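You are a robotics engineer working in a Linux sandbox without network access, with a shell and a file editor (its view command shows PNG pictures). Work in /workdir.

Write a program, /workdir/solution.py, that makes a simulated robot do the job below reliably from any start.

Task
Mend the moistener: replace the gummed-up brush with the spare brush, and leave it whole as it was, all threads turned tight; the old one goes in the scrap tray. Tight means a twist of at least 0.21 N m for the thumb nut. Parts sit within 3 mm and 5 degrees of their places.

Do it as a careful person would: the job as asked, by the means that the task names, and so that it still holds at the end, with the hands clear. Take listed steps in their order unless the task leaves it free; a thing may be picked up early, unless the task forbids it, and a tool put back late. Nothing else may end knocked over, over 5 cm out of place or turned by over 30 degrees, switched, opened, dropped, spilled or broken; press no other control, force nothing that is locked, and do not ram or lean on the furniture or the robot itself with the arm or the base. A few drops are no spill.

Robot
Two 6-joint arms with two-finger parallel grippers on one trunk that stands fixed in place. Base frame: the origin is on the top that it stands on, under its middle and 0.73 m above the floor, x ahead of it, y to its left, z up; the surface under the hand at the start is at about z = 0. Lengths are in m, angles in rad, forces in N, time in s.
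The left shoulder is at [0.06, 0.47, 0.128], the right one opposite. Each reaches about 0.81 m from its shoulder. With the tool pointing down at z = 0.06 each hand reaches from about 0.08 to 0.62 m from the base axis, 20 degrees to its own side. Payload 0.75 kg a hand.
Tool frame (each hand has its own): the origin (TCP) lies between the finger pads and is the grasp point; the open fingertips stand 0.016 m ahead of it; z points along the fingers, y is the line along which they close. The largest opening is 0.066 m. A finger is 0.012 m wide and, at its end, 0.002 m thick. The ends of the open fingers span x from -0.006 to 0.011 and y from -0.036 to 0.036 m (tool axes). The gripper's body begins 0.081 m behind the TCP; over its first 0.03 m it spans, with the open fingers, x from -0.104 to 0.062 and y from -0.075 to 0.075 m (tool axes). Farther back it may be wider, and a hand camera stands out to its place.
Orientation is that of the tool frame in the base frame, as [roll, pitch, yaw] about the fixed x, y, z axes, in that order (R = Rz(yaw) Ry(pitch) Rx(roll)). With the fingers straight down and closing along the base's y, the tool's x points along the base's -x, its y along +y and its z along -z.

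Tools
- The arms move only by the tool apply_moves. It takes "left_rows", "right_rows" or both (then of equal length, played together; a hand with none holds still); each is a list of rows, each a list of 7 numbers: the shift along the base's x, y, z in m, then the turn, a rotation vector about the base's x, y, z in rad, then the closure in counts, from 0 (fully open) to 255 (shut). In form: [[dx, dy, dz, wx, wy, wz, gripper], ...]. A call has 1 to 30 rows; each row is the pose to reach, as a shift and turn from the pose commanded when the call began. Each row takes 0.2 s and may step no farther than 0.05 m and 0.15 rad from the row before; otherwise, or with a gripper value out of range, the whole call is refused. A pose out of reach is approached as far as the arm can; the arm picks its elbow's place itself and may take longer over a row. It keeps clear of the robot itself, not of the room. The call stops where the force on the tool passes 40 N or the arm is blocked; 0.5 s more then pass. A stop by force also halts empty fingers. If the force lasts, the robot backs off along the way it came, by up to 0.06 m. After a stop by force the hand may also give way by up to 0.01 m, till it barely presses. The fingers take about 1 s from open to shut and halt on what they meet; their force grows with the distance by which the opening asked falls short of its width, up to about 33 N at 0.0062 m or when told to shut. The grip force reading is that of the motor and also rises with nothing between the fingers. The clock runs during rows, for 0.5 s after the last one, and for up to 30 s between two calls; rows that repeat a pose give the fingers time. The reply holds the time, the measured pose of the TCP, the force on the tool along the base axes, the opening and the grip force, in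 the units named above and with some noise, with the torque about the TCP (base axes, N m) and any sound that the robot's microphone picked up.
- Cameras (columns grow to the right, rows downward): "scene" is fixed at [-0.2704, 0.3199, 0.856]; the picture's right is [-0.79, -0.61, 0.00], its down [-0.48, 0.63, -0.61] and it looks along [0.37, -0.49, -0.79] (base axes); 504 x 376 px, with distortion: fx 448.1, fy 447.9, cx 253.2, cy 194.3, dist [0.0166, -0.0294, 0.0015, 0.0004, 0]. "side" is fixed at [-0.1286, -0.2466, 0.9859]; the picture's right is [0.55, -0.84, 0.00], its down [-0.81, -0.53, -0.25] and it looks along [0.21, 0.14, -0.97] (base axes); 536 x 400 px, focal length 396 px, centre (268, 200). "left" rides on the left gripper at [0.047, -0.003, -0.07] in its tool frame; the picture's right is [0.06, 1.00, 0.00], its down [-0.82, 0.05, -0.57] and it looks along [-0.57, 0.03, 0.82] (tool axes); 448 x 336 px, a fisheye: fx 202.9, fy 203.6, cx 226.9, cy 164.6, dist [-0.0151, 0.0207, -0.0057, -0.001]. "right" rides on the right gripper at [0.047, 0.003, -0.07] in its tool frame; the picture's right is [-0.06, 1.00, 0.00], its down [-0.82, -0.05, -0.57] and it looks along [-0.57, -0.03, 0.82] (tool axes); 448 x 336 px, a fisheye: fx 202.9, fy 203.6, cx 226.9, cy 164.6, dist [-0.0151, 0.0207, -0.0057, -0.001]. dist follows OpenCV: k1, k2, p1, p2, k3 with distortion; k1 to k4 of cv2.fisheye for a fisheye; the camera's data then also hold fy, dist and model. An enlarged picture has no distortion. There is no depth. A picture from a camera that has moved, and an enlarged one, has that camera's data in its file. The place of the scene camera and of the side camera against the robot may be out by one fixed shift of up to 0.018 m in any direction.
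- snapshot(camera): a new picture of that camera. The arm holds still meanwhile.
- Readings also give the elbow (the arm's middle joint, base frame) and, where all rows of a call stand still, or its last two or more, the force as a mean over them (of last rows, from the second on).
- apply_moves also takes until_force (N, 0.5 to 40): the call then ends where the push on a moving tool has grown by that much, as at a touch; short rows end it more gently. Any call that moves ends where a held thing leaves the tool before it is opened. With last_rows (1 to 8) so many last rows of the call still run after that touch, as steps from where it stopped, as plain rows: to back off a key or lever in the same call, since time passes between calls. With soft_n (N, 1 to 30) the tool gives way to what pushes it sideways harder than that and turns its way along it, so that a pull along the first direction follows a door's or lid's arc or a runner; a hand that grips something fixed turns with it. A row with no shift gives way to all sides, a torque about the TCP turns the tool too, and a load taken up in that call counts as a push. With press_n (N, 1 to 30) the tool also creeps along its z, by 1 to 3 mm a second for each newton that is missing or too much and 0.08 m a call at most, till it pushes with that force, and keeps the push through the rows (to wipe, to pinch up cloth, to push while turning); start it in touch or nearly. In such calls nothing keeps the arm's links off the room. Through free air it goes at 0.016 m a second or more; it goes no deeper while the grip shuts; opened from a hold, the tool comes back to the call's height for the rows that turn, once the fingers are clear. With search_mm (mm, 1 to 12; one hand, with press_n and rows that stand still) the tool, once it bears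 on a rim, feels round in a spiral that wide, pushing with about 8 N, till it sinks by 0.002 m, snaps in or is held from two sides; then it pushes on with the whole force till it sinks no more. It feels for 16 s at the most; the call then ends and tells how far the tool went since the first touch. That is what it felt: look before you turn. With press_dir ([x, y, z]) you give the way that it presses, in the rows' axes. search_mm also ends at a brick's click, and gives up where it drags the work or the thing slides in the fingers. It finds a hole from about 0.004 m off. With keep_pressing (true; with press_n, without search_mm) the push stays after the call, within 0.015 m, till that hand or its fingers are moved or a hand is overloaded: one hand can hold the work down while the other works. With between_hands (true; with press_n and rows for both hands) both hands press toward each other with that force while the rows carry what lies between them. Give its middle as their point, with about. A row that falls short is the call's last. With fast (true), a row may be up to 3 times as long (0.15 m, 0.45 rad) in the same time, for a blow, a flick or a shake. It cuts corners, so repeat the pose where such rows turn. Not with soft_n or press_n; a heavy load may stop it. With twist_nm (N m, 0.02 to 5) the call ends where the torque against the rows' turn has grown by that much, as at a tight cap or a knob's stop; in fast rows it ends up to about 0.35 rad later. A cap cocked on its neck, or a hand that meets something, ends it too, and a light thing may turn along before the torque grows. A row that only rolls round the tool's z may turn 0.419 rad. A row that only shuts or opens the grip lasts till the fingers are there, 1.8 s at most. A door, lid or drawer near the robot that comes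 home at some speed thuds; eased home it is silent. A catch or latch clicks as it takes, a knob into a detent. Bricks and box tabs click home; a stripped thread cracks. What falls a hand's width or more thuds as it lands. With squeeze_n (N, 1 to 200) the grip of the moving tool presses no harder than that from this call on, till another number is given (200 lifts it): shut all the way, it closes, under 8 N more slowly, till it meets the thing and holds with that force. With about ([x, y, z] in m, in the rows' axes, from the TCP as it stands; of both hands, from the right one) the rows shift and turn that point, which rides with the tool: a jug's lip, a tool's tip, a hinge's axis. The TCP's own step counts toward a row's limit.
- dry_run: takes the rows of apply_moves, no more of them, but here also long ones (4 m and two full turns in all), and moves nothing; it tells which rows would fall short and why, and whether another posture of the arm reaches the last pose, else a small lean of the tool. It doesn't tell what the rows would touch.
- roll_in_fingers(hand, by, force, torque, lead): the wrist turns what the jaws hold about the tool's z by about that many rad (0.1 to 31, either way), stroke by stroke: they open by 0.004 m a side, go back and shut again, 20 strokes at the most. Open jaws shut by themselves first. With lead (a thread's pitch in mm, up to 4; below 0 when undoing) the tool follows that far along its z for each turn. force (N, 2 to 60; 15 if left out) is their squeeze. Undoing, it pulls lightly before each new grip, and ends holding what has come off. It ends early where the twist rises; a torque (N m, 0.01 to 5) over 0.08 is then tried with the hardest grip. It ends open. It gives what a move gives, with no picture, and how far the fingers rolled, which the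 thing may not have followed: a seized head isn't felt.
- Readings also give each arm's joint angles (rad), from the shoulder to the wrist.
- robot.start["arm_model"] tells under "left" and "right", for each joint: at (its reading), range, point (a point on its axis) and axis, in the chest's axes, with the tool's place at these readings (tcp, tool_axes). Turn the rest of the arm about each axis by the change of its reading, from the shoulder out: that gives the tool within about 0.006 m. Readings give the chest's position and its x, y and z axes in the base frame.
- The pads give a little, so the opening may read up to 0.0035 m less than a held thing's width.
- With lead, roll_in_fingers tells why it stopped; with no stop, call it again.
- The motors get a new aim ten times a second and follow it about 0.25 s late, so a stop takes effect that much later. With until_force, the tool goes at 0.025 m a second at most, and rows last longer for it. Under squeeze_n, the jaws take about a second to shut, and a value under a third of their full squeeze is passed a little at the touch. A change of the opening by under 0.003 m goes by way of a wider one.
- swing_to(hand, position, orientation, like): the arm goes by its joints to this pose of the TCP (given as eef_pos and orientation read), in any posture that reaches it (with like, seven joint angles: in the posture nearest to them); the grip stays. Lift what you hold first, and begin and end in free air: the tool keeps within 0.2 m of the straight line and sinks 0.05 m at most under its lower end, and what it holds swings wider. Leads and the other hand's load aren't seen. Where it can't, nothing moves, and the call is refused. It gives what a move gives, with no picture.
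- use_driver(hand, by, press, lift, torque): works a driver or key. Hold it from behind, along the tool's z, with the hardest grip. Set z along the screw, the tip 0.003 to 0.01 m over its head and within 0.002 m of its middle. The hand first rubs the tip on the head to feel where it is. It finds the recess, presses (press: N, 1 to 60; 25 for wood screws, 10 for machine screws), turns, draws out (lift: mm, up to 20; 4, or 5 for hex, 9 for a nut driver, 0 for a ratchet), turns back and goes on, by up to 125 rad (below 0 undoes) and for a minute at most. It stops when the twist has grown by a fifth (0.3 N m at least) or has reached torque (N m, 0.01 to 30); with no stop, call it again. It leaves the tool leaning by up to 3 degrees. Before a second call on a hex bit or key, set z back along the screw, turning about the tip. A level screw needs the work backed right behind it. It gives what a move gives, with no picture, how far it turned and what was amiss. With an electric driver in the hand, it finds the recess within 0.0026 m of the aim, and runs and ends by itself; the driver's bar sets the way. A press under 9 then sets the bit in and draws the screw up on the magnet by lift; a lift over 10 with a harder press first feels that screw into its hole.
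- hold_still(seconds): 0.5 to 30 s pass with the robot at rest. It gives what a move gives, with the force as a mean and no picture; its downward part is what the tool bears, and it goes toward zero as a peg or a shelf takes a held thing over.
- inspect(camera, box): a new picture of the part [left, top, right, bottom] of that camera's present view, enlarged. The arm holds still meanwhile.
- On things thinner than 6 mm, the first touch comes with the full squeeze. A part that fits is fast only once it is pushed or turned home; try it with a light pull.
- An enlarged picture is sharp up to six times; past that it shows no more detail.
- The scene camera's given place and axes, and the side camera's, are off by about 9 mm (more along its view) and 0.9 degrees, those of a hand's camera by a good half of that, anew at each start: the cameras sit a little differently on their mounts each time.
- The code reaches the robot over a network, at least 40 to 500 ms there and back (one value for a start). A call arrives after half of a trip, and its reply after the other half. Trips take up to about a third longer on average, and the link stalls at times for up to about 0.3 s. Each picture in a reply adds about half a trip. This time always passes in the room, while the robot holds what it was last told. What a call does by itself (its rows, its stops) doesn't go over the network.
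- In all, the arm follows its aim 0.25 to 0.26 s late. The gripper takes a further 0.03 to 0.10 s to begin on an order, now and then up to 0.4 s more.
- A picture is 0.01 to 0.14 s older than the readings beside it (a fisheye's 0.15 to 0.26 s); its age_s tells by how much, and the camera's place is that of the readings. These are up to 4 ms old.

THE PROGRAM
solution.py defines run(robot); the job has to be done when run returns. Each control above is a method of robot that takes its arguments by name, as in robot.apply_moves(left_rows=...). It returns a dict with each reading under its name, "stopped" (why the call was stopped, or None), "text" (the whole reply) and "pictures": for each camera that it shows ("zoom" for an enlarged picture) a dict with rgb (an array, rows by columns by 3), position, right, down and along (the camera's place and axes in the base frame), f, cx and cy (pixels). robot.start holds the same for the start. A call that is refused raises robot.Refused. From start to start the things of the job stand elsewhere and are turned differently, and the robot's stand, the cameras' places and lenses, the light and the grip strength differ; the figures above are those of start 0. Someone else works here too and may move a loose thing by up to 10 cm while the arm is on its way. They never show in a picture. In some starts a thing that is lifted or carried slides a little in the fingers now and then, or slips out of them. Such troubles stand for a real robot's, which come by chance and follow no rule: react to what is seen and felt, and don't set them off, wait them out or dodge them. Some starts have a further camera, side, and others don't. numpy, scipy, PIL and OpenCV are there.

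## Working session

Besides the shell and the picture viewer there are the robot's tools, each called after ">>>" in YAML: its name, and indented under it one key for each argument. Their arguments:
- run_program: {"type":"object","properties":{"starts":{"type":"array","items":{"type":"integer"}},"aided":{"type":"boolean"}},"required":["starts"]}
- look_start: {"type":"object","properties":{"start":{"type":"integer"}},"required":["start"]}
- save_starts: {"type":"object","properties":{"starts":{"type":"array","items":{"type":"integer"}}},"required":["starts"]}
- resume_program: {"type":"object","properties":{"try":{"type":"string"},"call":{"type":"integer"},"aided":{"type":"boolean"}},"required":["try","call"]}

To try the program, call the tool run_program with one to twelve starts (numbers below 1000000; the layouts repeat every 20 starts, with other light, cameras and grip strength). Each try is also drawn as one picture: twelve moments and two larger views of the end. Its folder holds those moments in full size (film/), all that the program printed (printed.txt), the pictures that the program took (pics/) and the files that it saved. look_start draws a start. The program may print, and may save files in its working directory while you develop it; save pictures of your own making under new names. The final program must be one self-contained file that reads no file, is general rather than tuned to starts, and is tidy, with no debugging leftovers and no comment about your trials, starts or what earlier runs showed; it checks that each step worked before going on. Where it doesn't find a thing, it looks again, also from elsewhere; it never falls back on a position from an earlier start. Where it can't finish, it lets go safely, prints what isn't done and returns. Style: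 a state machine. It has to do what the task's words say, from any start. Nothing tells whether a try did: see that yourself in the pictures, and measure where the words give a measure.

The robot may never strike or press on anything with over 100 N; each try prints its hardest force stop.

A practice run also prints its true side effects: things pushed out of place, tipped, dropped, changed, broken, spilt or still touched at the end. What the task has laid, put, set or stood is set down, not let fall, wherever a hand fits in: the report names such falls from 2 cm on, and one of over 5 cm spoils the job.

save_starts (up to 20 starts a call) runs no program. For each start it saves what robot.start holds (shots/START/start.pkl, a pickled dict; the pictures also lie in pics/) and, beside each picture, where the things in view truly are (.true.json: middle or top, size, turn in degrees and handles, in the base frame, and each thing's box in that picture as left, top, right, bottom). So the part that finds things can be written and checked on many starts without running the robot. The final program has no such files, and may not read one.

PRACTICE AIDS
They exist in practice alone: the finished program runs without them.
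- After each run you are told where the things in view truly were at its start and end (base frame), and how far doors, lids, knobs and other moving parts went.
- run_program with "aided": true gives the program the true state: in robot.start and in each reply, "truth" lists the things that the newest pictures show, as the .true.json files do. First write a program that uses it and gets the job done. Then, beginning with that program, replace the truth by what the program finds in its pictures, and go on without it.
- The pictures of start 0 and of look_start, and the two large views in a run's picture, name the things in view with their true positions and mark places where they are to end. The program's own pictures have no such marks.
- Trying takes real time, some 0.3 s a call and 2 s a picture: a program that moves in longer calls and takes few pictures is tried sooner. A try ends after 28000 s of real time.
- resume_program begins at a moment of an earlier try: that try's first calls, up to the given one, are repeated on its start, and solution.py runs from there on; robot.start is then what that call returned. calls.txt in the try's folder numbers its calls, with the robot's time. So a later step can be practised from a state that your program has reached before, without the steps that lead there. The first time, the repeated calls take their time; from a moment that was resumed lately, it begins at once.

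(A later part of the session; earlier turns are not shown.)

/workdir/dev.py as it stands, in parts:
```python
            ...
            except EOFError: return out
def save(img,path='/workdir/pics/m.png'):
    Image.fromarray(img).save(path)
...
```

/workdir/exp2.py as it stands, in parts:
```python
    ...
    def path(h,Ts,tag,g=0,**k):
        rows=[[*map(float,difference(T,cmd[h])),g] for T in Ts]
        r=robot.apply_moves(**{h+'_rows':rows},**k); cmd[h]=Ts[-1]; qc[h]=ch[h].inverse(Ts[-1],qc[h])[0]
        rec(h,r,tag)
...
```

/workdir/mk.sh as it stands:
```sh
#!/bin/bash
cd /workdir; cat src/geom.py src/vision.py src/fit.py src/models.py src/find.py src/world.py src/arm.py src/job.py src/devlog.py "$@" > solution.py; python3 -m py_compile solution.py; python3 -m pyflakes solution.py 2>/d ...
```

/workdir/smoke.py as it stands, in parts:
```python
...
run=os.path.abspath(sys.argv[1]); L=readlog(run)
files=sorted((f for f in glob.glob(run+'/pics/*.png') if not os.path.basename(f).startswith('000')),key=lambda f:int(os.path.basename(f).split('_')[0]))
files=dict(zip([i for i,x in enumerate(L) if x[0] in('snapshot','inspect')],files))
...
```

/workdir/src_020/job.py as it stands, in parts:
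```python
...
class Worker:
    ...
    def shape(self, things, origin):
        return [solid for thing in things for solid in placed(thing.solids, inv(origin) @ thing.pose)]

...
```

>>> run_program:
  starts: [100,101,102,103,104,105,106,107,108,109,110,111]

```text
start 100: the program ran to its end; ended at 699 s after 522 calls; force stops 0; side effects: none; picture: runs/029_start100/film.png
truly, at the start (base frame, m): clean brush middle [0.158, -0.05, 0.044], turned -90.0 degrees; spare brush middle [0.062, -0.277, 0.042], turned -77.0 degrees; clean brush middle [0.222, -0.05, 0.044], turned -90.0 degrees; keeper plate middle [0.19, -0.05, 0.056], turned -90.0 degrees; thumb nut middle [0.19, -0.126, 0.055], turned -90.0 degrees; gummed-up brush middle [0.19, -0.05, 0.044], turned -90.0 degrees; wet scrap top [0.18, 0.19, 0.004], turned -90.0 degrees; leaflet middle [0.461, -0.028, 0.133], turned -70.0 degrees; scrap tray middle [0.18, 0.19, 0.02], turned -90.0 degrees; torch middle [0.55, -0.6, 0.022], turned -78.0 degrees; brush stand middle [0.062, -0.277, 0.01], turned -77.0 degrees
truly, at the end (base frame, m): clean brush middle [0.158, -0.05, 0.044], turned -90.0 degrees; spare brush middle [0.19, -0.05, 0.044], turned -90.0 degrees; clean brush middle [0.222, -0.05, 0.044], turned -90.0 degrees; keeper plate middle [0.19, -0.049, 0.056], turned -90.0 degrees; thumb nut middle [0.19, -0.126, 0.055], turned -93.0 degrees; gummed-up brush middle [0.181, 0.193, 0.04], turned -91.0 degrees; wet scrap top [0.18, 0.19, 0.004], turned -90.0 degrees; scrap tray middle [0.18, 0.19, 0.02], turned -90.0 degrees; brush stand middle [0.062, -0.277, 0.01], turned -77.0 degrees; leaflet middle [0.461, -0.028, 0.133], turned -70.0 degrees; torch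 middle [0.55, -0.6, 0.022], turned -78.0 degrees
The moistener is mended.

start 101: the program ran to its end; ended at 812 s after 589 calls; force stops 0; side effects: none; picture: runs/029_start101/film.png
truly, at the start (base frame, m): clean brush middle [0.258, -0.05, 0.044], turned -90.0 degrees; spare brush middle [0.299, -0.267, 0.042], turned -61.0 degrees; clean brush middle [0.322, -0.05, 0.044], turned -90.0 degrees; keeper plate middle [0.29, -0.05, 0.056], turned -90.0 degrees; thumb nut middle [0.29, -0.126, 0.055], turned -90.0 degrees; gummed-up brush middle [0.29, -0.05, 0.044], turned -90.0 degrees; wet scrap top [0.28, 0.19, 0.004], turned -90.0 degrees; scrap tray middle [0.28, 0.19, 0.02], turned -90.0 degrees; brush stand middle [0.299, -0.267, 0.01], turned -61.0 degrees; leaflet middle [0.619, -0.145, 0.133], turned -77.0 degrees
truly, at the end (base frame, m): clean brush middle [0.258, -0.05, 0.044], turned -90.0 degrees; spare brush middle [0.29, -0.05, 0.044], turned -90.0 degrees; clean brush middle [0.322, -0.05, 0.044], turned -90.0 degrees; keeper plate middle [0.29, -0.049, 0.056], turned -90.0 degrees; thumb nut middle [0.29, -0.126, 0.055], turned -115.0 degrees; gummed-up brush middle [0.282, 0.186, 0.04], turned -89.0 degrees; wet scrap top [0.28, 0.19, 0.004], turned -90.0 degrees; brush stand middle [0.297, -0.268, 0.01], turned -61.0 degrees; scrap tray middle [0.28, 0.19, 0.02], turned -90.0 degrees
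Setback in seat: the fingers missed the keeper plate.
The moistener is mended.

start 102: the program ran to its end; ended at 889 s after 555 calls; force stops 0; side effects: none; picture: runs/029_start102/film.png
truly, at the start (base frame, m): clean brush middle [0.208, 0.05, 0.044], turned -90.0 degrees; spare brush middle [0.358, -0.159, 0.042], turned -76.0 degrees; clean brush middle [0.272, 0.05, 0.044], turned -90.0 degrees; keeper plate middle [0.24, 0.05, 0.056], turned -90.0 degrees; thumb nut middle [0.24, -0.026, 0.055], turned -90.0 degrees; gummed-up brush middle [0.24, 0.05, 0.044], turned -90.0 degrees; wet scrap top [0.23, 0.29, 0.004], turned -90.0 degrees; brush stand middle [0.358, -0.159, 0.01], turned -76.0 degrees; leaflet middle [0.589, -0.022, 0.133], turned -80.0 degrees; scrap tray middle [0.23, 0.29, 0.02], turned -90.0 degrees
truly, at the end (base frame, m): clean brush middle [0.208, 0.05, 0.044], turned -90.0 degrees; spare brush middle [0.24, 0.05, 0.044], turned -90.0 degrees; clean brush middle [0.272, 0.05, 0.044], turned -90.0 degrees; keeper plate middle [0.24, 0.05, 0.056], turned -90.0 degrees; thumb nut middle [0.24, -0.026, 0.055], turned -117.0 degrees; gummed-up brush middle [0.231, 0.288, 0.04], turned -90.0 degrees; wet scrap top [0.23, 0.29, 0.004], turned -90.0 degrees; scrap tray middle [0.23, 0.29, 0.02], turned -90.0 degrees; brush stand middle [0.358, -0.159, 0.01], turned -76.0 degrees
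The keeper plate slipped from the fingers.
The moistener is mended.

start 103: the program ran to its end; ended at 1035 s after 673 calls; force stops 0; side effects: none; picture: runs/029_start103/film.png
truly, at the start (base frame, m): clean brush middle [0.208, 0.0, 0.044], turned -90.0 degrees; spare brush middle [0.296, -0.219, 0.042], turned -89.0 degrees; clean brush middle [0.272, 0.0, 0.044], turned -90.0 degrees; keeper plate middle [0.24, 0.0, 0.056], turned -90.0 degrees; thumb nut middle [0.24, -0.076, 0.055], turned -90.0 degrees; gummed-up brush middle [0.24, 0.0, 0.044], turned -90.0 degrees; wet scrap top [0.23, 0.24, 0.004], turned -90.0 degrees; leaflet middle [0.485, -0.096, 0.133], turned -79.0 degrees; brush stand middle [0.296, -0.219, 0.01], turned -89.0 degrees; scrap tray middle [0.23, 0.24, 0.02], turned -90.0 degrees
truly, at the end (base frame, m): clean brush middle [0.208, 0.0, 0.044], turned -90.0 degrees; spare brush middle [0.24, -0.001, 0.044], turned -90.0 degrees; clean brush middle [0.272, 0.0, 0.044], turned -90.0 degrees; keeper plate middle [0.241, -0.001, 0.056], turned -90.0 degrees; thumb nut middle [0.24, -0.076, 0.055], turned -69.0 degrees; gummed-up brush middle [0.23, 0.237, 0.04], turned -90.0 degrees; wet scrap top [0.23, 0.24, 0.004], turned -90.0 degrees; scrap tray middle [0.23, 0.24, 0.02], turned -90.0 degrees; brush stand middle [0.296, -0.219, 0.01], turned -89.0 degrees; leaflet middle [0.485, -0.096, 0.133], turned -79.0 degrees
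Setback in seat: the fingers missed the keeper plate.
The moistener is mended.

start 104: the program ran to its end; ended at 1244 s after 735 calls; force stops 0; side effects: none; picture: runs/029_start104/film.png
truly, at the start (base frame, m): clean brush middle [0.258, -0.1, 0.044], turned -90.0 degrees; spare brush middle [0.192, -0.26, 0.042], turned -59.0 degrees; clean brush middle [0.322, -0.1, 0.044], turned -90.0 degrees; keeper plate middle [0.29, -0.1, 0.056], turned -90.0 degrees; thumb nut middle [0.29, -0.176, 0.055], turned -90.0 degrees; gummed-up brush middle [0.29, -0.1, 0.044], turned -90.0 degrees; wet scrap top [0.28, 0.14, 0.004], turned -90.0 degrees; scrap tray middle [0.28, 0.14, 0.02], turned -90.0 degrees; brush stand middle [0.192, -0.26, 0.01], turned -59.0 degrees; leaflet middle [0.615, 0.005, 0.133], turned -81.0 degrees
truly, at the end (base frame, m): clean brush middle [0.258, -0.1, 0.044], turned -90.0 degrees; spare brush middle [0.29, -0.1, 0.044], turned -90.0 degrees; clean brush middle [0.322, -0.1, 0.044], turned -90.0 degrees; keeper plate middle [0.291, -0.099, 0.056], turned -90.0 degrees; thumb nut middle [0.386, -0.403, 0.014], turned 170.0 degrees; gummed-up brush middle [0.281, 0.131, 0.04], turned -90.0 degrees; wet scrap top [0.28, 0.14, 0.004], turned -90.0 degrees; brush stand middle [0.19, -0.257, 0.01], turned -58.0 degrees; scrap tray middle [0.28, 0.14, 0.02], turned -90.0 degrees
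Setback in park: the thumb nut is not where it was.
Setback in park: the fingers missed the thumb nut.
Setback in park: the thumb nut is not where it was.
Setback in park: the thumb nut is not where it was.
Setback in park: the thumb nut is not where it was.
Setback in park: the thumb nut is not where it was.
Not done: the thumb nut is not tight.

start 105: the program ran to its end; ended at 1204 s after 742 calls; force stops 0; side effects: none; picture: runs/029_start105/film.png
truly, at the start (base frame, m): clean brush middle [0.208, 0.05, 0.044], turned -90.0 degrees; spare brush middle [0.203, -0.16, 0.042], turned -51.0 degrees; clean brush middle [0.272, 0.05, 0.044], turned -90.0 degrees; keeper plate middle [0.24, 0.05, 0.056], turned -90.0 degrees; thumb nut middle [0.24, -0.026, 0.055], turned -90.0 degrees; gummed-up brush middle [0.24, 0.05, 0.044], turned -90.0 degrees; wet scrap top [0.23, 0.29, 0.004], turned -90.0 degrees; scrap tray middle [0.23, 0.29, 0.02], turned -90.0 degrees; leaflet middle [0.534, 0.045, 0.133], turned -94.0 degrees; brush stand middle [0.203, -0.16, 0.01], turned -51.0 degrees
truly, at the end (base frame, m): clean brush middle [0.208, 0.05, 0.044], turned -90.0 degrees; spare brush middle [0.24, 0.05, 0.044], turned -90.0 degrees; clean brush middle [0.272, 0.05, 0.044], turned -90.0 degrees; keeper plate middle [0.241, 0.051, 0.056], turned -90.0 degrees; thumb nut middle [0.24, -0.026, 0.055], turned -135.0 degrees; gummed-up brush middle [0.233, 0.288, 0.04], turned -91.0 degrees; wet scrap top [0.23, 0.29, 0.004], turned -90.0 degrees; scrap tray middle [0.23, 0.29, 0.02], turned -90.0 degrees; brush stand middle [0.203, -0.16, 0.01], turned -51.0 degrees; torch middle [0.6, -0.5, 0.022], turned -78.0 degrees
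The keeper plate slipped from the fingers.
The moistener is mended.

start 106: the program ran to its end; ended at 778 s after 525 calls; force stops 0; side effects: none; picture: runs/029_start106/film.png
truly, at the start (base frame, m): clean brush middle [0.208, 0.0, 0.044], turned -90.0 degrees; spare brush middle [0.192, -0.208, 0.042], turned -106.0 degrees; clean brush middle [0.272, 0.0, 0.044], turned -90.0 degrees; keeper plate middle [0.24, 0.0, 0.056], turned -90.0 degrees; thumb nut middle [0.24, -0.076, 0.055], turned -90.0 degrees; gummed-up brush middle [0.24, 0.0, 0.044], turned -90.0 degrees; wet scrap top [0.23, 0.24, 0.004], turned -90.0 degrees; leaflet middle [0.435, -0.001, 0.133], turned -98.0 degrees; brush stand middle [0.192, -0.208, 0.01], turned -106.0 degrees; scrap tray middle [0.23, 0.24, 0.02], turned -90.0 degrees
truly, at the end (base frame, m): clean brush middle [0.208, 0.0, 0.044], turned -90.0 degrees; spare brush middle [0.24, 0.0, 0.044], turned -90.0 degrees; clean brush middle [0.272, 0.0, 0.044], turned -90.0 degrees; keeper plate middle [0.239, 0.0, 0.056], turned -90.0 degrees; thumb nut middle [0.24, -0.076, 0.055], turned 5.0 degrees; gummed-up brush middle [0.229, 0.237, 0.04], turned -89.0 degrees; wet scrap top [0.23, 0.24, 0.004], turned -90.0 degrees; scrap tray middle [0.23, 0.24, 0.02], turned -90.0 degrees; brush stand middle [0.192, -0.208, 0.01], turned -106.0 degrees; leaflet middle [0.435, -0.001, 0.133], turned -98.0 degrees
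The moistener is mended.

start 107: the program ran to its end; ended at 791 s after 559 calls; force stops 5, the hardest at 62 N; side effects: none; picture: runs/029_start107/film.png
truly, at the start (base frame, m): clean brush middle [0.258, 0.0, 0.044], turned -90.0 degrees; spare brush middle [0.17, -0.204, 0.042], turned -73.0 degrees; clean brush middle [0.322, 0.0, 0.044], turned -90.0 degrees; keeper plate middle [0.29, 0.0, 0.056], turned -90.0 degrees; thumb nut middle [0.29, -0.076, 0.055], turned -90.0 degrees; gummed-up brush middle [0.29, 0.0, 0.044], turned -90.0 degrees; wet scrap top [0.28, 0.24, 0.004], turned -90.0 degrees; brush stand middle [0.17, -0.204, 0.01], turned -73.0 degrees; leaflet middle [0.529, 0.041, 0.133], turned -76.0 degrees; scrap tray middle [0.28, 0.24, 0.02], turned -90.0 degrees
truly, at the end (base frame, m): clean brush middle [0.258, 0.0, 0.044], turned -90.0 degrees; spare brush middle [0.29, 0.0, 0.044], turned -90.0 degrees; clean brush middle [0.322, 0.0, 0.044], turned -90.0 degrees; keeper plate middle [0.29, -0.001, 0.056], turned -90.0 degrees; thumb nut middle [0.29, -0.076, 0.055], turned -59.0 degrees; gummed-up brush middle [0.279, 0.24, 0.04], turned -90.0 degrees; wet scrap top [0.28, 0.24, 0.004], turned -90.0 degrees; scrap tray middle [0.28, 0.24, 0.02], turned -90.0 degrees; brush stand middle [0.169, -0.204, 0.01], turned -73.0 degrees
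Setback in tighten: the fingers missed the thumb nut.
The moistener is mended.

start 108: the program ran to its end; ended at 832 s after 559 calls; force stops 0; side effects: none; picture: runs/029_start108/film.png
truly, at the start (base frame, m): clean brush middle [0.258, -0.05, 0.044], turned -90.0 degrees; spare brush middle [0.143, -0.182, 0.042], turned -88.0 degrees; clean brush middle [0.322, -0.05, 0.044], turned -90.0 degrees; keeper plate middle [0.29, -0.05, 0.056], turned -90.0 degrees; thumb nut middle [0.29, -0.126, 0.055], turned -90.0 degrees; gummed-up brush middle [0.29, -0.05, 0.044], turned -90.0 degrees; wet scrap top [0.28, 0.19, 0.004], turned -90.0 degrees; leaflet middle [0.496, 0.064, 0.133], turned -85.0 degrees; scrap tray middle [0.28, 0.19, 0.02], turned -90.0 degrees; brush stand middle [0.143, -0.182, 0.01], turned -88.0 degrees
truly, at the end (base frame, m): clean brush middle [0.258, -0.05, 0.044], turned -90.0 degrees; spare brush middle [0.29, -0.05, 0.044], turned -90.0 degrees; clean brush middle [0.322, -0.05, 0.044], turned -90.0 degrees; keeper plate middle [0.29, -0.051, 0.056], turned -90.0 degrees; thumb nut middle [0.29, -0.126, 0.055], turned -69.0 degrees; gummed-up brush middle [0.28, 0.189, 0.04], turned -89.0 degrees; wet scrap top [0.28, 0.19, 0.004], turned -90.0 degrees; scrap tray middle [0.28, 0.19, 0.02], turned -90.0 degrees; brush stand middle [0.143, -0.182, 0.01], turned -88.0 degrees; leaflet middle [0.496, 0.064, 0.133], turned -85.0 degrees
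Setback in seat: the keeper plate is not where it was.
The moistener is mended.

start 109: the program ran to its end; ended at 839 s after 619 calls; force stops 0; side effects: none; picture: runs/029_start109/film.png
truly, at the start (base frame, m): clean brush middle [0.158, -0.1, 0.044], turned -90.0 degrees; spare brush middle [0.057, -0.248, 0.042], turned -121.0 degrees; clean brush middle [0.222, -0.1, 0.044], turned -90.0 degrees; keeper plate middle [0.19, -0.1, 0.056], turned -90.0 degrees; thumb nut middle [0.19, -0.176, 0.055], turned -90.0 degrees; gummed-up brush middle [0.19, -0.1, 0.044], turned -90.0 degrees; wet scrap top [0.18, 0.14, 0.004], turned -90.0 degrees; brush stand middle [0.057, -0.248, 0.01], turned -121.0 degrees; scrap tray middle [0.18, 0.14, 0.02], turned -90.0 degrees
truly, at the end (base frame, m): clean brush middle [0.158, -0.1, 0.044], turned -90.0 degrees; spare brush middle [0.19, -0.1, 0.044], turned -90.0 degrees; clean brush middle [0.222, -0.1, 0.044], turned -90.0 degrees; keeper plate middle [0.191, -0.099, 0.056], turned -90.0 degrees; thumb nut middle [0.19, -0.176, 0.055], turned -109.0 degrees; gummed-up brush middle [0.18, 0.138, 0.04], turned -90.0 degrees; wet scrap top [0.18, 0.14, 0.004], turned -90.0 degrees; brush stand middle [0.057, -0.248, 0.01], turned -121.0 degrees; scrap tray middle [0.18, 0.14, 0.02], turned -90.0 degrees; leaflet middle [0.466, -0.015, 0.133], turned -75.0 degrees
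The moistener is mended.

start 110: the program ran to its end; ended at 817 s after 542 calls; force stops 0; side effects: none; picture: runs/029_start110/film.png
truly, at the start (base frame, m): clean brush middle [0.158, -0.1, 0.044], turned -90.0 degrees; spare brush middle [0.186, -0.348, 0.042], turned -93.0 degrees; clean brush middle [0.222, -0.1, 0.044], turned -90.0 degrees; keeper plate middle [0.19, -0.1, 0.056], turned -90.0 degrees; thumb nut middle [0.19, -0.176, 0.055], turned -90.0 degrees; gummed-up brush middle [0.19, -0.1, 0.044], turned -90.0 degrees; wet scrap top [0.18, 0.14, 0.004], turned -90.0 degrees; leaflet middle [0.415, -0.13, 0.133], turned -102.0 degrees; brush stand middle [0.186, -0.348, 0.01], turned -93.0 degrees
truly, at the end (base frame, m): clean brush middle [0.158, -0.101, 0.044], turned -90.0 degrees; spare brush middle [0.19, -0.101, 0.044], turned -90.0 degrees; clean brush middle [0.222, -0.101, 0.044], turned -90.0 degrees; keeper plate middle [0.19, -0.101, 0.056], turned -90.0 degrees; thumb nut middle [0.19, -0.176, 0.055], turned -104.0 degrees; gummed-up brush middle [0.18, 0.136, 0.04], turned -90.0 degrees; wet scrap top [0.18, 0.14, 0.004], turned -90.0 degrees; brush stand middle [0.186, -0.348, 0.01], turned -93.0 degrees; leaflet middle [0.415, -0.13, 0.133], turned -102.0 degrees; scrap tray middle [0.18, 0.14, 0.02], turned -90.0 degrees
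The moistener is mended.

start 111: the program ran to its end; ended at 825 s after 540 calls; force stops 0; side effects: none; picture: runs/029_start111/film.png
truly, at the start (base frame, m): clean brush middle [0.258, 0.05, 0.044], turned -90.0 degrees; spare brush middle [0.414, -0.087, 0.042], turned -104.0 degrees; clean brush middle [0.322, 0.05, 0.044], turned -90.0 degrees; keeper plate middle [0.29, 0.05, 0.056], turned -90.0 degrees; thumb nut middle [0.29, -0.026, 0.055], turned -90.0 degrees; gummed-up brush middle [0.29, 0.05, 0.044], turned -90.0 degrees; wet scrap top [0.28, 0.29, 0.004], turned -90.0 degrees; scrap tray middle [0.28, 0.29, 0.02], turned -90.0 degrees; brush stand middle [0.414, -0.087, 0.01], turned -104.0 degrees; leaflet middle [0.633, 0.087, 0.133], turned -103.0 degrees
truly, at the end (base frame, m): clean brush middle [0.258, 0.05, 0.044], turned -90.0 degrees; spare brush middle [0.29, 0.049, 0.044], turned -90.0 degrees; clean brush middle [0.322, 0.05, 0.044], turned -90.0 degrees; keeper plate middle [0.29, 0.049, 0.056], turned -90.0 degrees; thumb nut middle [0.29, -0.026, 0.055], turned -92.0 degrees; gummed-up brush middle [0.28, 0.289, 0.04], turned -90.0 degrees; wet scrap top [0.28, 0.29, 0.004], turned -90.0 degrees; scrap tray middle [0.28, 0.29, 0.02], turned -90.0 degrees; brush stand middle [0.414, -0.087, 0.01], turned -104.0 degrees
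The moistener is mended.
```

View /workdir/runs/029_start104/film.png

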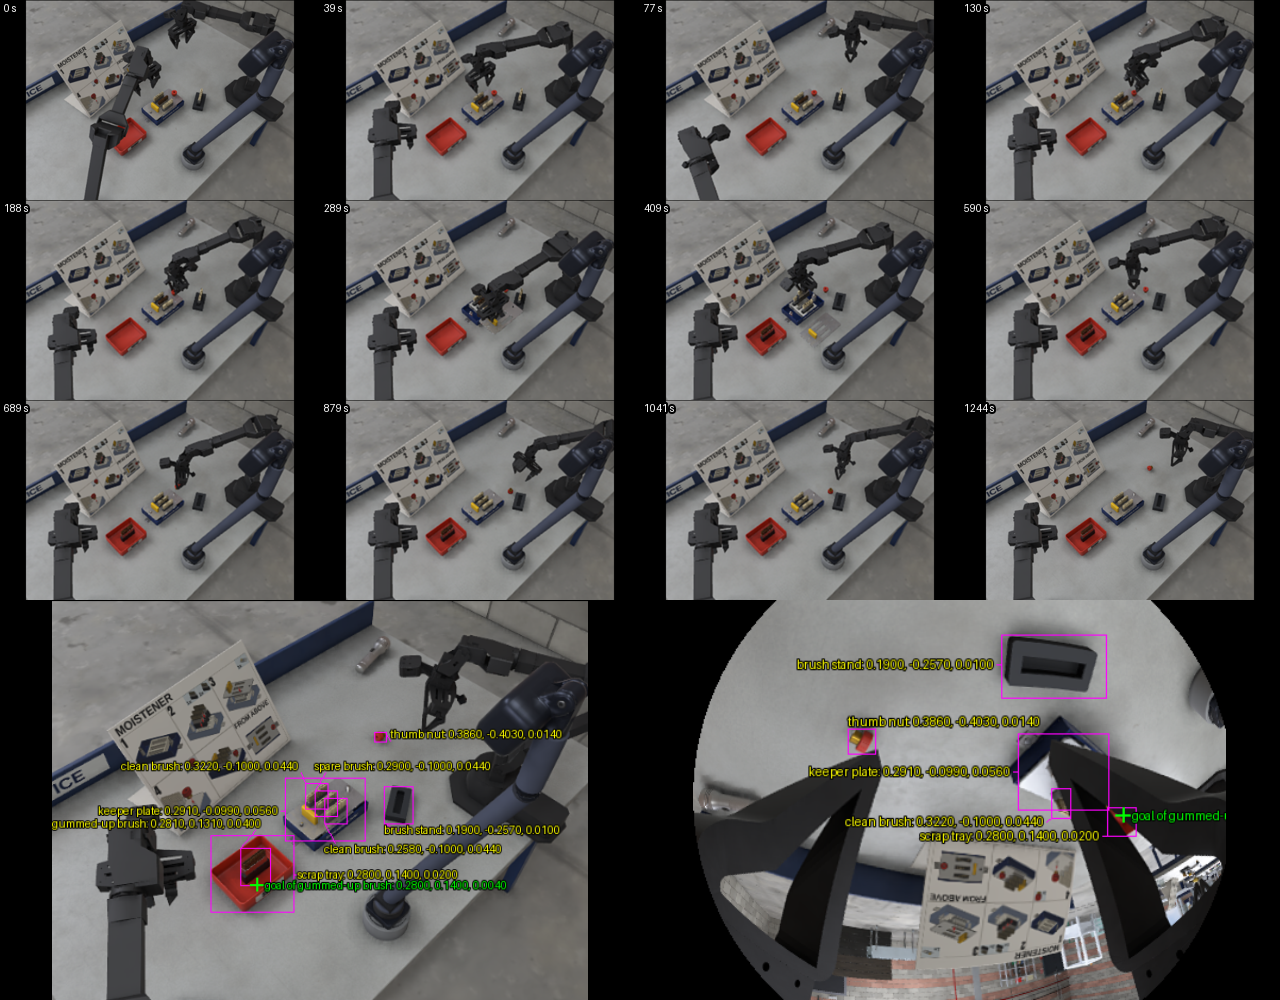

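```bash
cd /workdir && cp solution.py solution_029.py && cp -r src src_029 && ls runs/029_start104 runs/029_start104/pics | head -30 | tr '\n' ' '; ls runs/029_start104/pics | wc -l; cat vm.py; grep -v "apply_moves$\|snapshot$\|inspect$" runs/029_start107/calls.txt | head
```

```text
runs/029_start104: calls.txt film film.png pics printed.txt solution.py  runs/029_start104/pics: 000_left.json 000_left.png 000_right.json 000_right.png 000_scene.json 000_scene.png 000_side.json 000_side.png 005_left.json 005_left.png 006_zoom.json 006_zoom.png 010_right.json 010_right.png 011_zoom.json 011_zoom.png 012_scene.json 012_scene.png 013_side.json 013_side.png 014_scene.json 444
from cal import *
import dev
def meas(run):
    out=[]
    with open(run+'/meas.pkl','rb') as f:
        while True:
            try: out.append(pickle.load(f))
            except EOFError: return out
def unpack(p): return [Solid(*np.split(c.astype(float),2),list(MATERIALS)[m],t) for c,m,t in p]
_R={}
def views_of(run,m):
    R=_R.setdefault(run,None) or Fake(run,0); _R[run]=R
    R.n=m['n']-m['nviews']; w=View(R.snapshot()['pictures'][m['arm']],m['camera'])
    return [w]+[View(R.inspect()['pictures']['zoom'],m['camera'],w) for _ in range(m['nviews']-1)]
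def show(run,m,S=1.15):
    sol=unpack(m['solids']); sc=[(unpack(s),p) for s,p in m['scene']]; ims=[]
    for v in views_of(run,m)[:2]:
        im=overlay(v,sol,m['prior'],sc,S,(255,0,255)); im=overlay(v,sol,m['pose'],sc,S,im=im)
        cv2.putText(im,'%s %d %.2f'%(run[-8:],m['n'],m['agreement']),(5,15),0,0.5,(255,255,0)); ims.append(im)
    return ims
if __name__=='__main__':
    run=sys.argv[1]; M={m['n']:m for m in meas(run)}
    ims=[i for n in sys.argv[2:] for i in show(run,M[int(n)],1.5)]
    save(tile(ims,2))
```

```bash
cd /workdir && cat > cs.py <<'EOF'
import sys,glob,os,cv2,numpy as np
run,lo,hi,pat=sys.argv[1],int(sys.argv[2]),int(sys.argv[3]),sys.argv[4]
calls=[l.split() for l in open(run+'/calls.txt')]
shots=[(int(c[0]),c[1]) for c in calls if len(c)>3 and c[3] in('snapshot','inspect')]
files=sorted((f for f in glob.glob(run+'/pics/*.png') if not os.path.basename(f).startswith('000')),key=lambda f:int(os.path.basename(f).split('_')[0]))
W=int(sys.argv[5]) if len(sys.argv)>5 else 224; H=W*3//4; ims=[]
for (n,t),f in zip(shots,files):
    if lo<=n<=hi and any(p in os.path.basename(f) for p in pat.split(',')):
        im=cv2.imread(f); s=min(W/im.shape[1],H/im.shape[0]); im=cv2.resize(im,None,fx=s,fy=s,interpolation=cv2.INTER_AREA)
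        c=np.zeros((H,W,3),np.uint8); c[:min(H,im.shape[0]),:min(W,im.shape[1])]=im[:H,:W]
        cv2.putText(c,'%d %ss'%(n,t),(2,12),0,0.45,(0,255,255)); ims.append(c)
k=1568//W; print(len(ims)); ims+=[ims[0]*0]*(-len(ims)%k)
cv2.imwrite('pics/m.png',np.vstack([np.hstack(ims[i:i+k]) for i in range(0,len(ims),k)]))
EOF
python3 cs.py runs/029_start104 395 735 zoom
```

```text
54
```

View /workdir/pics/m.png

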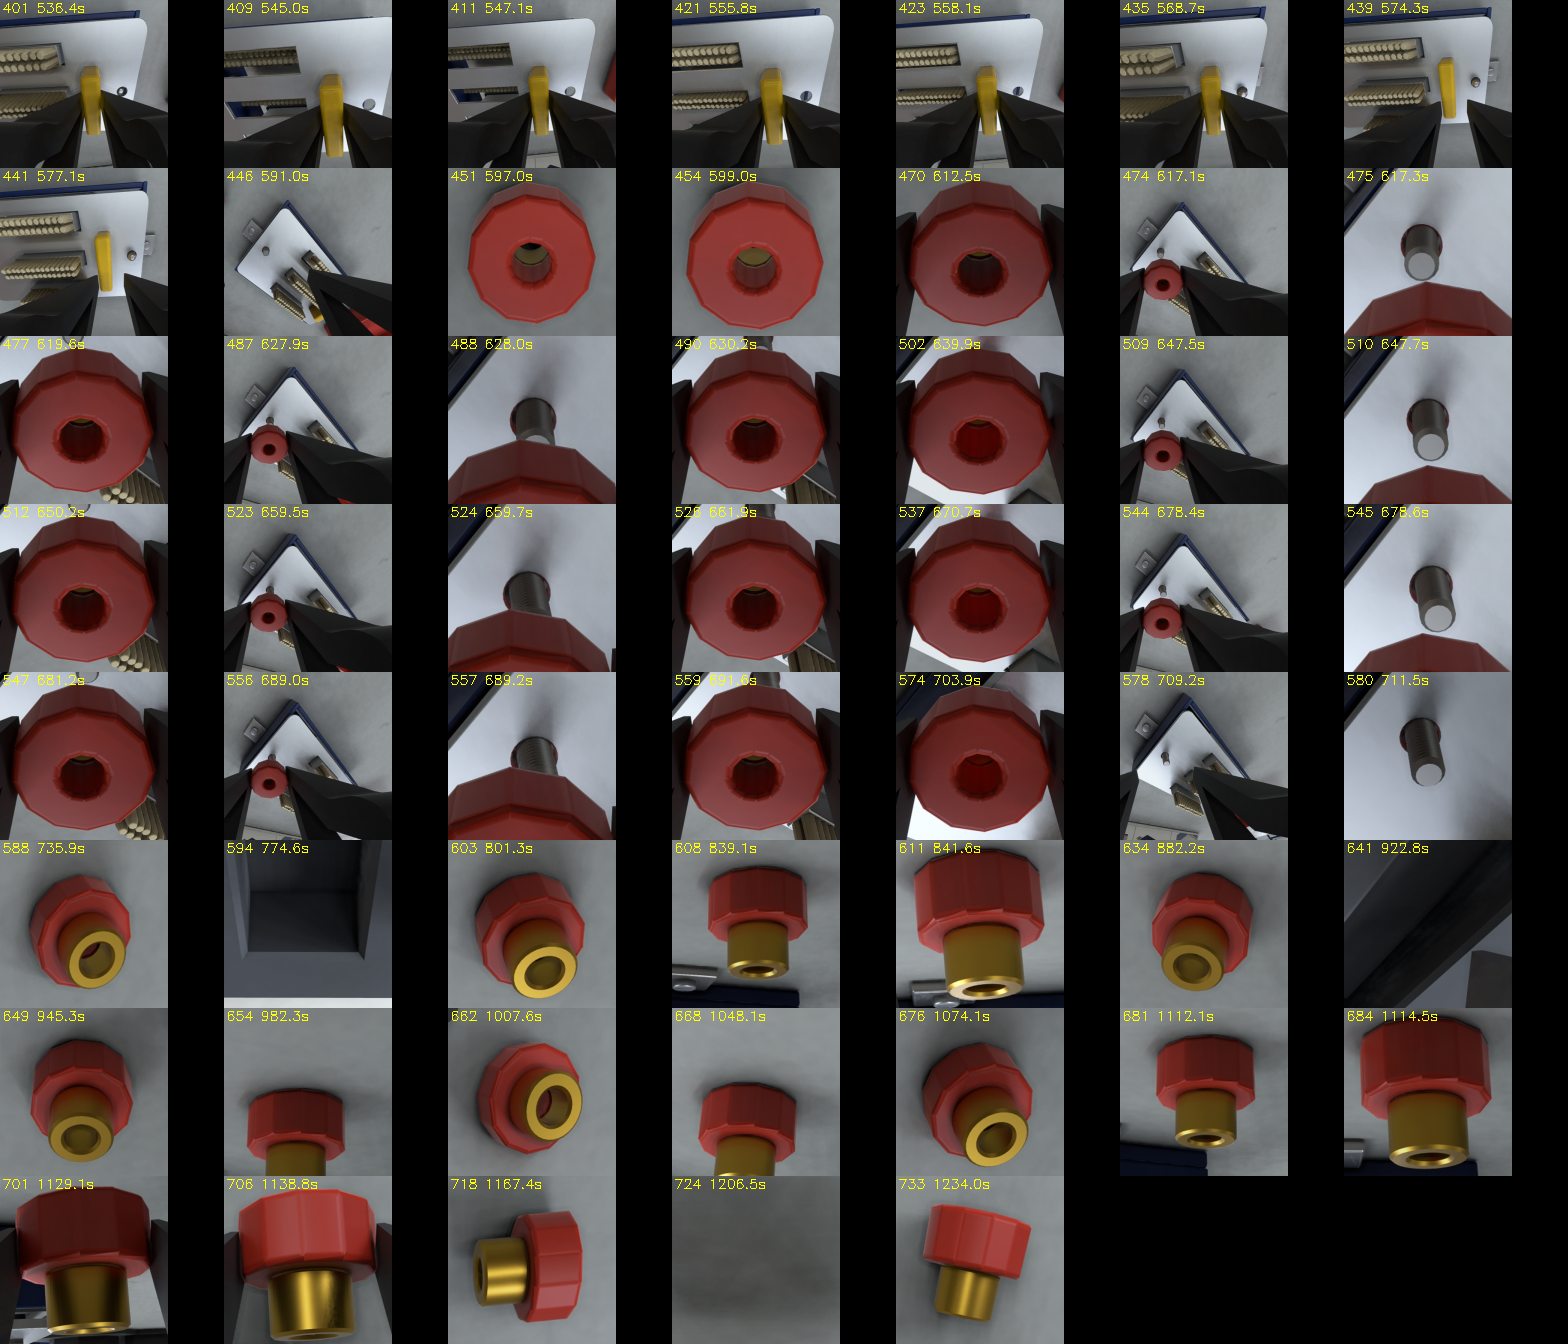

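```bash
cd /workdir && ./mk.sh
```

```text
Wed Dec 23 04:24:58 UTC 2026
```

>>> run_program:
  starts: [104,107,101,103,105,102]
  aided: true

```text
start 104: the program ran to its end; ended at 749 s after 546 calls; force stops 0; side effects: none; picture: runs/030_start104/film.png
truly, at the start (base frame, m): clean brush middle [0.258, -0.1, 0.044], turned -90.0 degrees; spare brush middle [0.192, -0.26, 0.042], turned -59.0 degrees; clean brush middle [0.322, -0.1, 0.044], turned -90.0 degrees; keeper plate middle [0.29, -0.1, 0.056], turned -90.0 degrees; thumb nut middle [0.29, -0.176, 0.055], turned -90.0 degrees; gummed-up brush middle [0.29, -0.1, 0.044], turned -90.0 degrees; wet scrap top [0.28, 0.14, 0.004], turned -90.0 degrees; scrap tray middle [0.28, 0.14, 0.02], turned -90.0 degrees; brush stand middle [0.192, -0.26, 0.01], turned -59.0 degrees; leaflet middle [0.615, 0.005, 0.133], turned -81.0 degrees
truly, at the end (base frame, m): clean brush middle [0.258, -0.1, 0.044], turned -90.0 degrees; spare brush middle [0.29, -0.101, 0.044], turned -90.0 degrees; clean brush middle [0.322, -0.1, 0.044], turned -90.0 degrees; keeper plate middle [0.29, -0.1, 0.056], turned -90.0 degrees; thumb nut middle [0.29, -0.176, 0.055], turned -112.0 degrees; gummed-up brush middle [0.281, 0.136, 0.04], turned -90.0 degrees; wet scrap top [0.28, 0.14, 0.004], turned -90.0 degrees; brush stand middle [0.193, -0.259, 0.01], turned -59.0 degrees; scrap tray middle [0.28, 0.14, 0.02], turned -90.0 degrees
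The moistener is mended.
calls 546 real 1136 {}

start 107: the program ran to its end; ended at 780 s after 599 calls; force stops 0; side effects: none; picture: runs/030_start107/film.png
truly, at the start (base frame, m): clean brush middle [0.258, 0.0, 0.044], turned -90.0 degrees; spare brush middle [0.17, -0.204, 0.042], turned -73.0 degrees; clean brush middle [0.322, 0.0, 0.044], turned -90.0 degrees; keeper plate middle [0.29, 0.0, 0.056], turned -90.0 degrees; thumb nut middle [0.29, -0.076, 0.055], turned -90.0 degrees; gummed-up brush middle [0.29, 0.0, 0.044], turned -90.0 degrees; wet scrap top [0.28, 0.24, 0.004], turned -90.0 degrees; brush stand middle [0.17, -0.204, 0.01], turned -73.0 degrees; leaflet middle [0.529, 0.041, 0.133], turned -76.0 degrees; scrap tray middle [0.28, 0.24, 0.02], turned -90.0 degrees
truly, at the end (base frame, m): clean brush middle [0.258, 0.0, 0.044], turned -90.0 degrees; spare brush middle [0.29, -0.001, 0.044], turned -90.0 degrees; clean brush middle [0.322, 0.0, 0.044], turned -90.0 degrees; keeper plate middle [0.29, 0.0, 0.056], turned -90.0 degrees; thumb nut middle [0.29, -0.076, 0.055], turned -84.0 degrees; gummed-up brush middle [0.28, 0.239, 0.04], turned -90.0 degrees; wet scrap top [0.28, 0.24, 0.004], turned -90.0 degrees; scrap tray middle [0.28, 0.24, 0.02], turned -90.0 degrees; brush stand middle [0.169, -0.206, 0.01], turned -74.0 degrees
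The moistener is mended.
calls 599 real 1163 {}

start 101: the program ran to its end; ended at 826 s after 606 calls; force stops 0; side effects: none; picture: runs/030_start101/film.png
truly, at the start (base frame, m): clean brush middle [0.258, -0.05, 0.044], turned -90.0 degrees; spare brush middle [0.299, -0.267, 0.042], turned -61.0 degrees; clean brush middle [0.322, -0.05, 0.044], turned -90.0 degrees; keeper plate middle [0.29, -0.05, 0.056], turned -90.0 degrees; thumb nut middle [0.29, -0.126, 0.055], turned -90.0 degrees; gummed-up brush middle [0.29, -0.05, 0.044], turned -90.0 degrees; wet scrap top [0.28, 0.19, 0.004], turned -90.0 degrees; scrap tray middle [0.28, 0.19, 0.02], turned -90.0 degrees; brush stand middle [0.299, -0.267, 0.01], turned -61.0 degrees; leaflet middle [0.619, -0.145, 0.133], turned -77.0 degrees
truly, at the end (base frame, m): clean brush middle [0.258, -0.05, 0.044], turned -90.0 degrees; spare brush middle [0.29, -0.05, 0.044], turned -90.0 degrees; clean brush middle [0.322, -0.05, 0.044], turned -90.0 degrees; keeper plate middle [0.29, -0.049, 0.056], turned -90.0 degrees; thumb nut middle [0.29, -0.126, 0.055], turned -100.0 degrees; gummed-up brush middle [0.282, 0.189, 0.04], turned -90.0 degrees; wet scrap top [0.28, 0.19, 0.004], turned -90.0 degrees; brush stand middle [0.297, -0.268, 0.01], turned -61.0 degrees; scrap tray middle [0.28, 0.19, 0.02], turned -90.0 degrees
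Setback in seat: the keeper plate is not where it was.
The moistener is mended.
calls 606 real 1206 {('seat', 'keeper plate'): 2}

start 103: the program ran to its end; ended at 824 s after 527 calls; force stops 0; side effects: none; picture: runs/030_start103/film.png
truly, at the start (base frame, m): clean brush middle [0.208, 0.0, 0.044], turned -90.0 degrees; spare brush middle [0.296, -0.219, 0.042], turned -89.0 degrees; clean brush middle [0.272, 0.0, 0.044], turned -90.0 degrees; keeper plate middle [0.24, 0.0, 0.056], turned -90.0 degrees; thumb nut middle [0.24, -0.076, 0.055], turned -90.0 degrees; gummed-up brush middle [0.24, 0.0, 0.044], turned -90.0 degrees; wet scrap top [0.23, 0.24, 0.004], turned -90.0 degrees; leaflet middle [0.485, -0.096, 0.133], turned -79.0 degrees; brush stand middle [0.296, -0.219, 0.01], turned -89.0 degrees; scrap tray middle [0.23, 0.24, 0.02], turned -90.0 degrees
truly, at the end (base frame, m): clean brush middle [0.208, 0.0, 0.044], turned -90.0 degrees; spare brush middle [0.24, 0.0, 0.044], turned -90.0 degrees; clean brush middle [0.272, 0.0, 0.044], turned -90.0 degrees; keeper plate middle [0.24, 0.0, 0.056], turned -90.0 degrees; thumb nut middle [0.24, -0.076, 0.055], turned -67.0 degrees; gummed-up brush middle [0.232, 0.237, 0.04], turned -90.0 degrees; wet scrap top [0.23, 0.24, 0.004], turned -90.0 degrees; scrap tray middle [0.23, 0.24, 0.02], turned -90.0 degrees; brush stand middle [0.296, -0.219, 0.01], turned -89.0 degrees; leaflet middle [0.485, -0.096, 0.133], turned -79.0 degrees
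The moistener is mended.
calls 527 real 1111 {}

start 105: the program ran to its end; ended at 1133 s after 708 calls; force stops 0; side effects: none; picture: runs/030_start105/film.png
truly, at the start (base frame, m): clean brush middle [0.208, 0.05, 0.044], turned -90.0 degrees; spare brush middle [0.203, -0.16, 0.042], turned -51.0 degrees; clean brush middle [0.272, 0.05, 0.044], turned -90.0 degrees; keeper plate middle [0.24, 0.05, 0.056], turned -90.0 degrees; thumb nut middle [0.24, -0.026, 0.055], turned -90.0 degrees; gummed-up brush middle [0.24, 0.05, 0.044], turned -90.0 degrees; wet scrap top [0.23, 0.29, 0.004], turned -90.0 degrees; scrap tray middle [0.23, 0.29, 0.02], turned -90.0 degrees; leaflet middle [0.534, 0.045, 0.133], turned -94.0 degrees; brush stand middle [0.203, -0.16, 0.01], turned -51.0 degrees
truly, at the end (base frame, m): clean brush middle [0.208, 0.05, 0.044], turned -90.0 degrees; spare brush middle [0.24, 0.05, 0.044], turned -90.0 degrees; clean brush middle [0.272, 0.05, 0.044], turned -90.0 degrees; keeper plate middle [0.241, 0.051, 0.056], turned -90.0 degrees; thumb nut middle [0.24, -0.026, 0.055], turned -129.0 degrees; gummed-up brush middle [0.231, 0.288, 0.04], turned -90.0 degrees; wet scrap top [0.23, 0.29, 0.004], turned -90.0 degrees; scrap tray middle [0.23, 0.29, 0.02], turned -90.0 degrees; brush stand middle [0.203, -0.16, 0.01], turned -51.0 degrees
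The moistener is mended.
calls 708 real 1515 {}

start 102: the program ran to its end; ended at 914 s after 608 calls; force stops 0; side effects: none; picture: runs/030_start102/film.png
truly, at the start (base frame, m): clean brush middle [0.208, 0.05, 0.044], turned -90.0 degrees; spare brush middle [0.358, -0.159, 0.042], turned -76.0 degrees; clean brush middle [0.272, 0.05, 0.044], turned -90.0 degrees; keeper plate middle [0.24, 0.05, 0.056], turned -90.0 degrees; thumb nut middle [0.24, -0.026, 0.055], turned -90.0 degrees; gummed-up brush middle [0.24, 0.05, 0.044], turned -90.0 degrees; wet scrap top [0.23, 0.29, 0.004], turned -90.0 degrees; brush stand middle [0.358, -0.159, 0.01], turned -76.0 degrees; leaflet middle [0.589, -0.022, 0.133], turned -80.0 degrees; scrap tray middle [0.23, 0.29, 0.02], turned -90.0 degrees
truly, at the end (base frame, m): clean brush middle [0.208, 0.05, 0.044], turned -90.0 degrees; spare brush middle [0.24, 0.049, 0.044], turned -90.0 degrees; clean brush middle [0.272, 0.05, 0.044], turned -90.0 degrees; keeper plate middle [0.24, 0.049, 0.056], turned -90.0 degrees; thumb nut middle [0.24, -0.026, 0.055], turned -116.0 degrees; gummed-up brush middle [0.23, 0.294, 0.04], turned -90.0 degrees; wet scrap top [0.23, 0.29, 0.004], turned -90.0 degrees; scrap tray middle [0.23, 0.29, 0.02], turned -90.0 degrees; brush stand middle [0.358, -0.159, 0.01], turned -76.0 degrees
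The moistener is mended.
calls 608 real 1253 {}
```

```bash
cd /workdir; awk 'NR>=395 && NR<=500 {printf "%s:%s:%s ", $1,$2,substr($4,1,2)}' runs/029_start107/calls.txt; python3 cs.py runs/029_start107 385 559 zoom,right 260
```

```text
395:525.1:ap 396:525.9:ap 397:527.1:ap 398:528.0:ap 399:528.8:ap 400:529.8:ap 401:529.9:sn 402:530.5:in 403:532.2:ap 404:534.4:ap 405:534.6:sn 406:535.5:in 407:535.6:in 408:537.9:sn 409:538.3:in 410:539.8:ap 411:540.6:ap 412:541.4:ap 413:542.2:ap 414:543.0:ap 415:543.8:ap 416:544.6:ap 417:545.4:ap 418:545.6:sn 419:546.4:in 420:546.6:in 421:548.6:sn 422:549.2:in 423:550.7:ap 424:551.5:ap 425:552.3:ap 426:553.1:ap 427:553.9:ap 428:554.8:ap 429:555.6:ap 430:556.4:ap 431:557.2:ap 432:558.1:ap 433:559.0:ap 434:559.8:ap 435:560.6:ap 436:561.4:ap 437:562.2:ap 438:563.0:ap 439:563.1:sn 440:563.7:in 441:566.6:ap 442:568.0:ap 443:568.2:sn 444:569.2:in 445:570.9:sn 446:571.5:in 447:575.8:ap 448:578.1:ap 449:578.9:ap 450:579.0:sn 451:580.2:in 452:583.2:ap 453:583.3:sn 454:584.4:in 455:584.5:in 456:587.0:ap 457:589.0:ap 458:593.6:ap 459:595.6:ap 460:599.2:ap 461:600.1:ap 462:600.9:ap 463:601.7:ap 464:603.5:ap 465:607.3:ap 466:608.7:ap 467:612.3:ap 468:613.2:ap 469:614.0:ap 470:615.6:ap 471:620.2:ap 472:622.1:ap 473:625.7:ap 474:626.7:ap 475:627.5:ap 476:628.3:ap 477:630.6:ap 478:636.0:ap 479:637.9:ap 480:641.5:ap 481:642.4:ap 482:643.2:ap 483:644.0:ap 484:644.8:ap 485:646.6:ap 486:650.4:ap 487:651.9:ap 488:655.5:ap 489:656.5:ap 490:657.5:ap 491:658.3:ap 492:659.9:ap 493:663.7:ap 494:665.6:ap 495:669.2:ap 496:670.1:ap 497:670.9:ap 498:671.7:ap 499:672.5:ap 500:674.3:ap 37
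```

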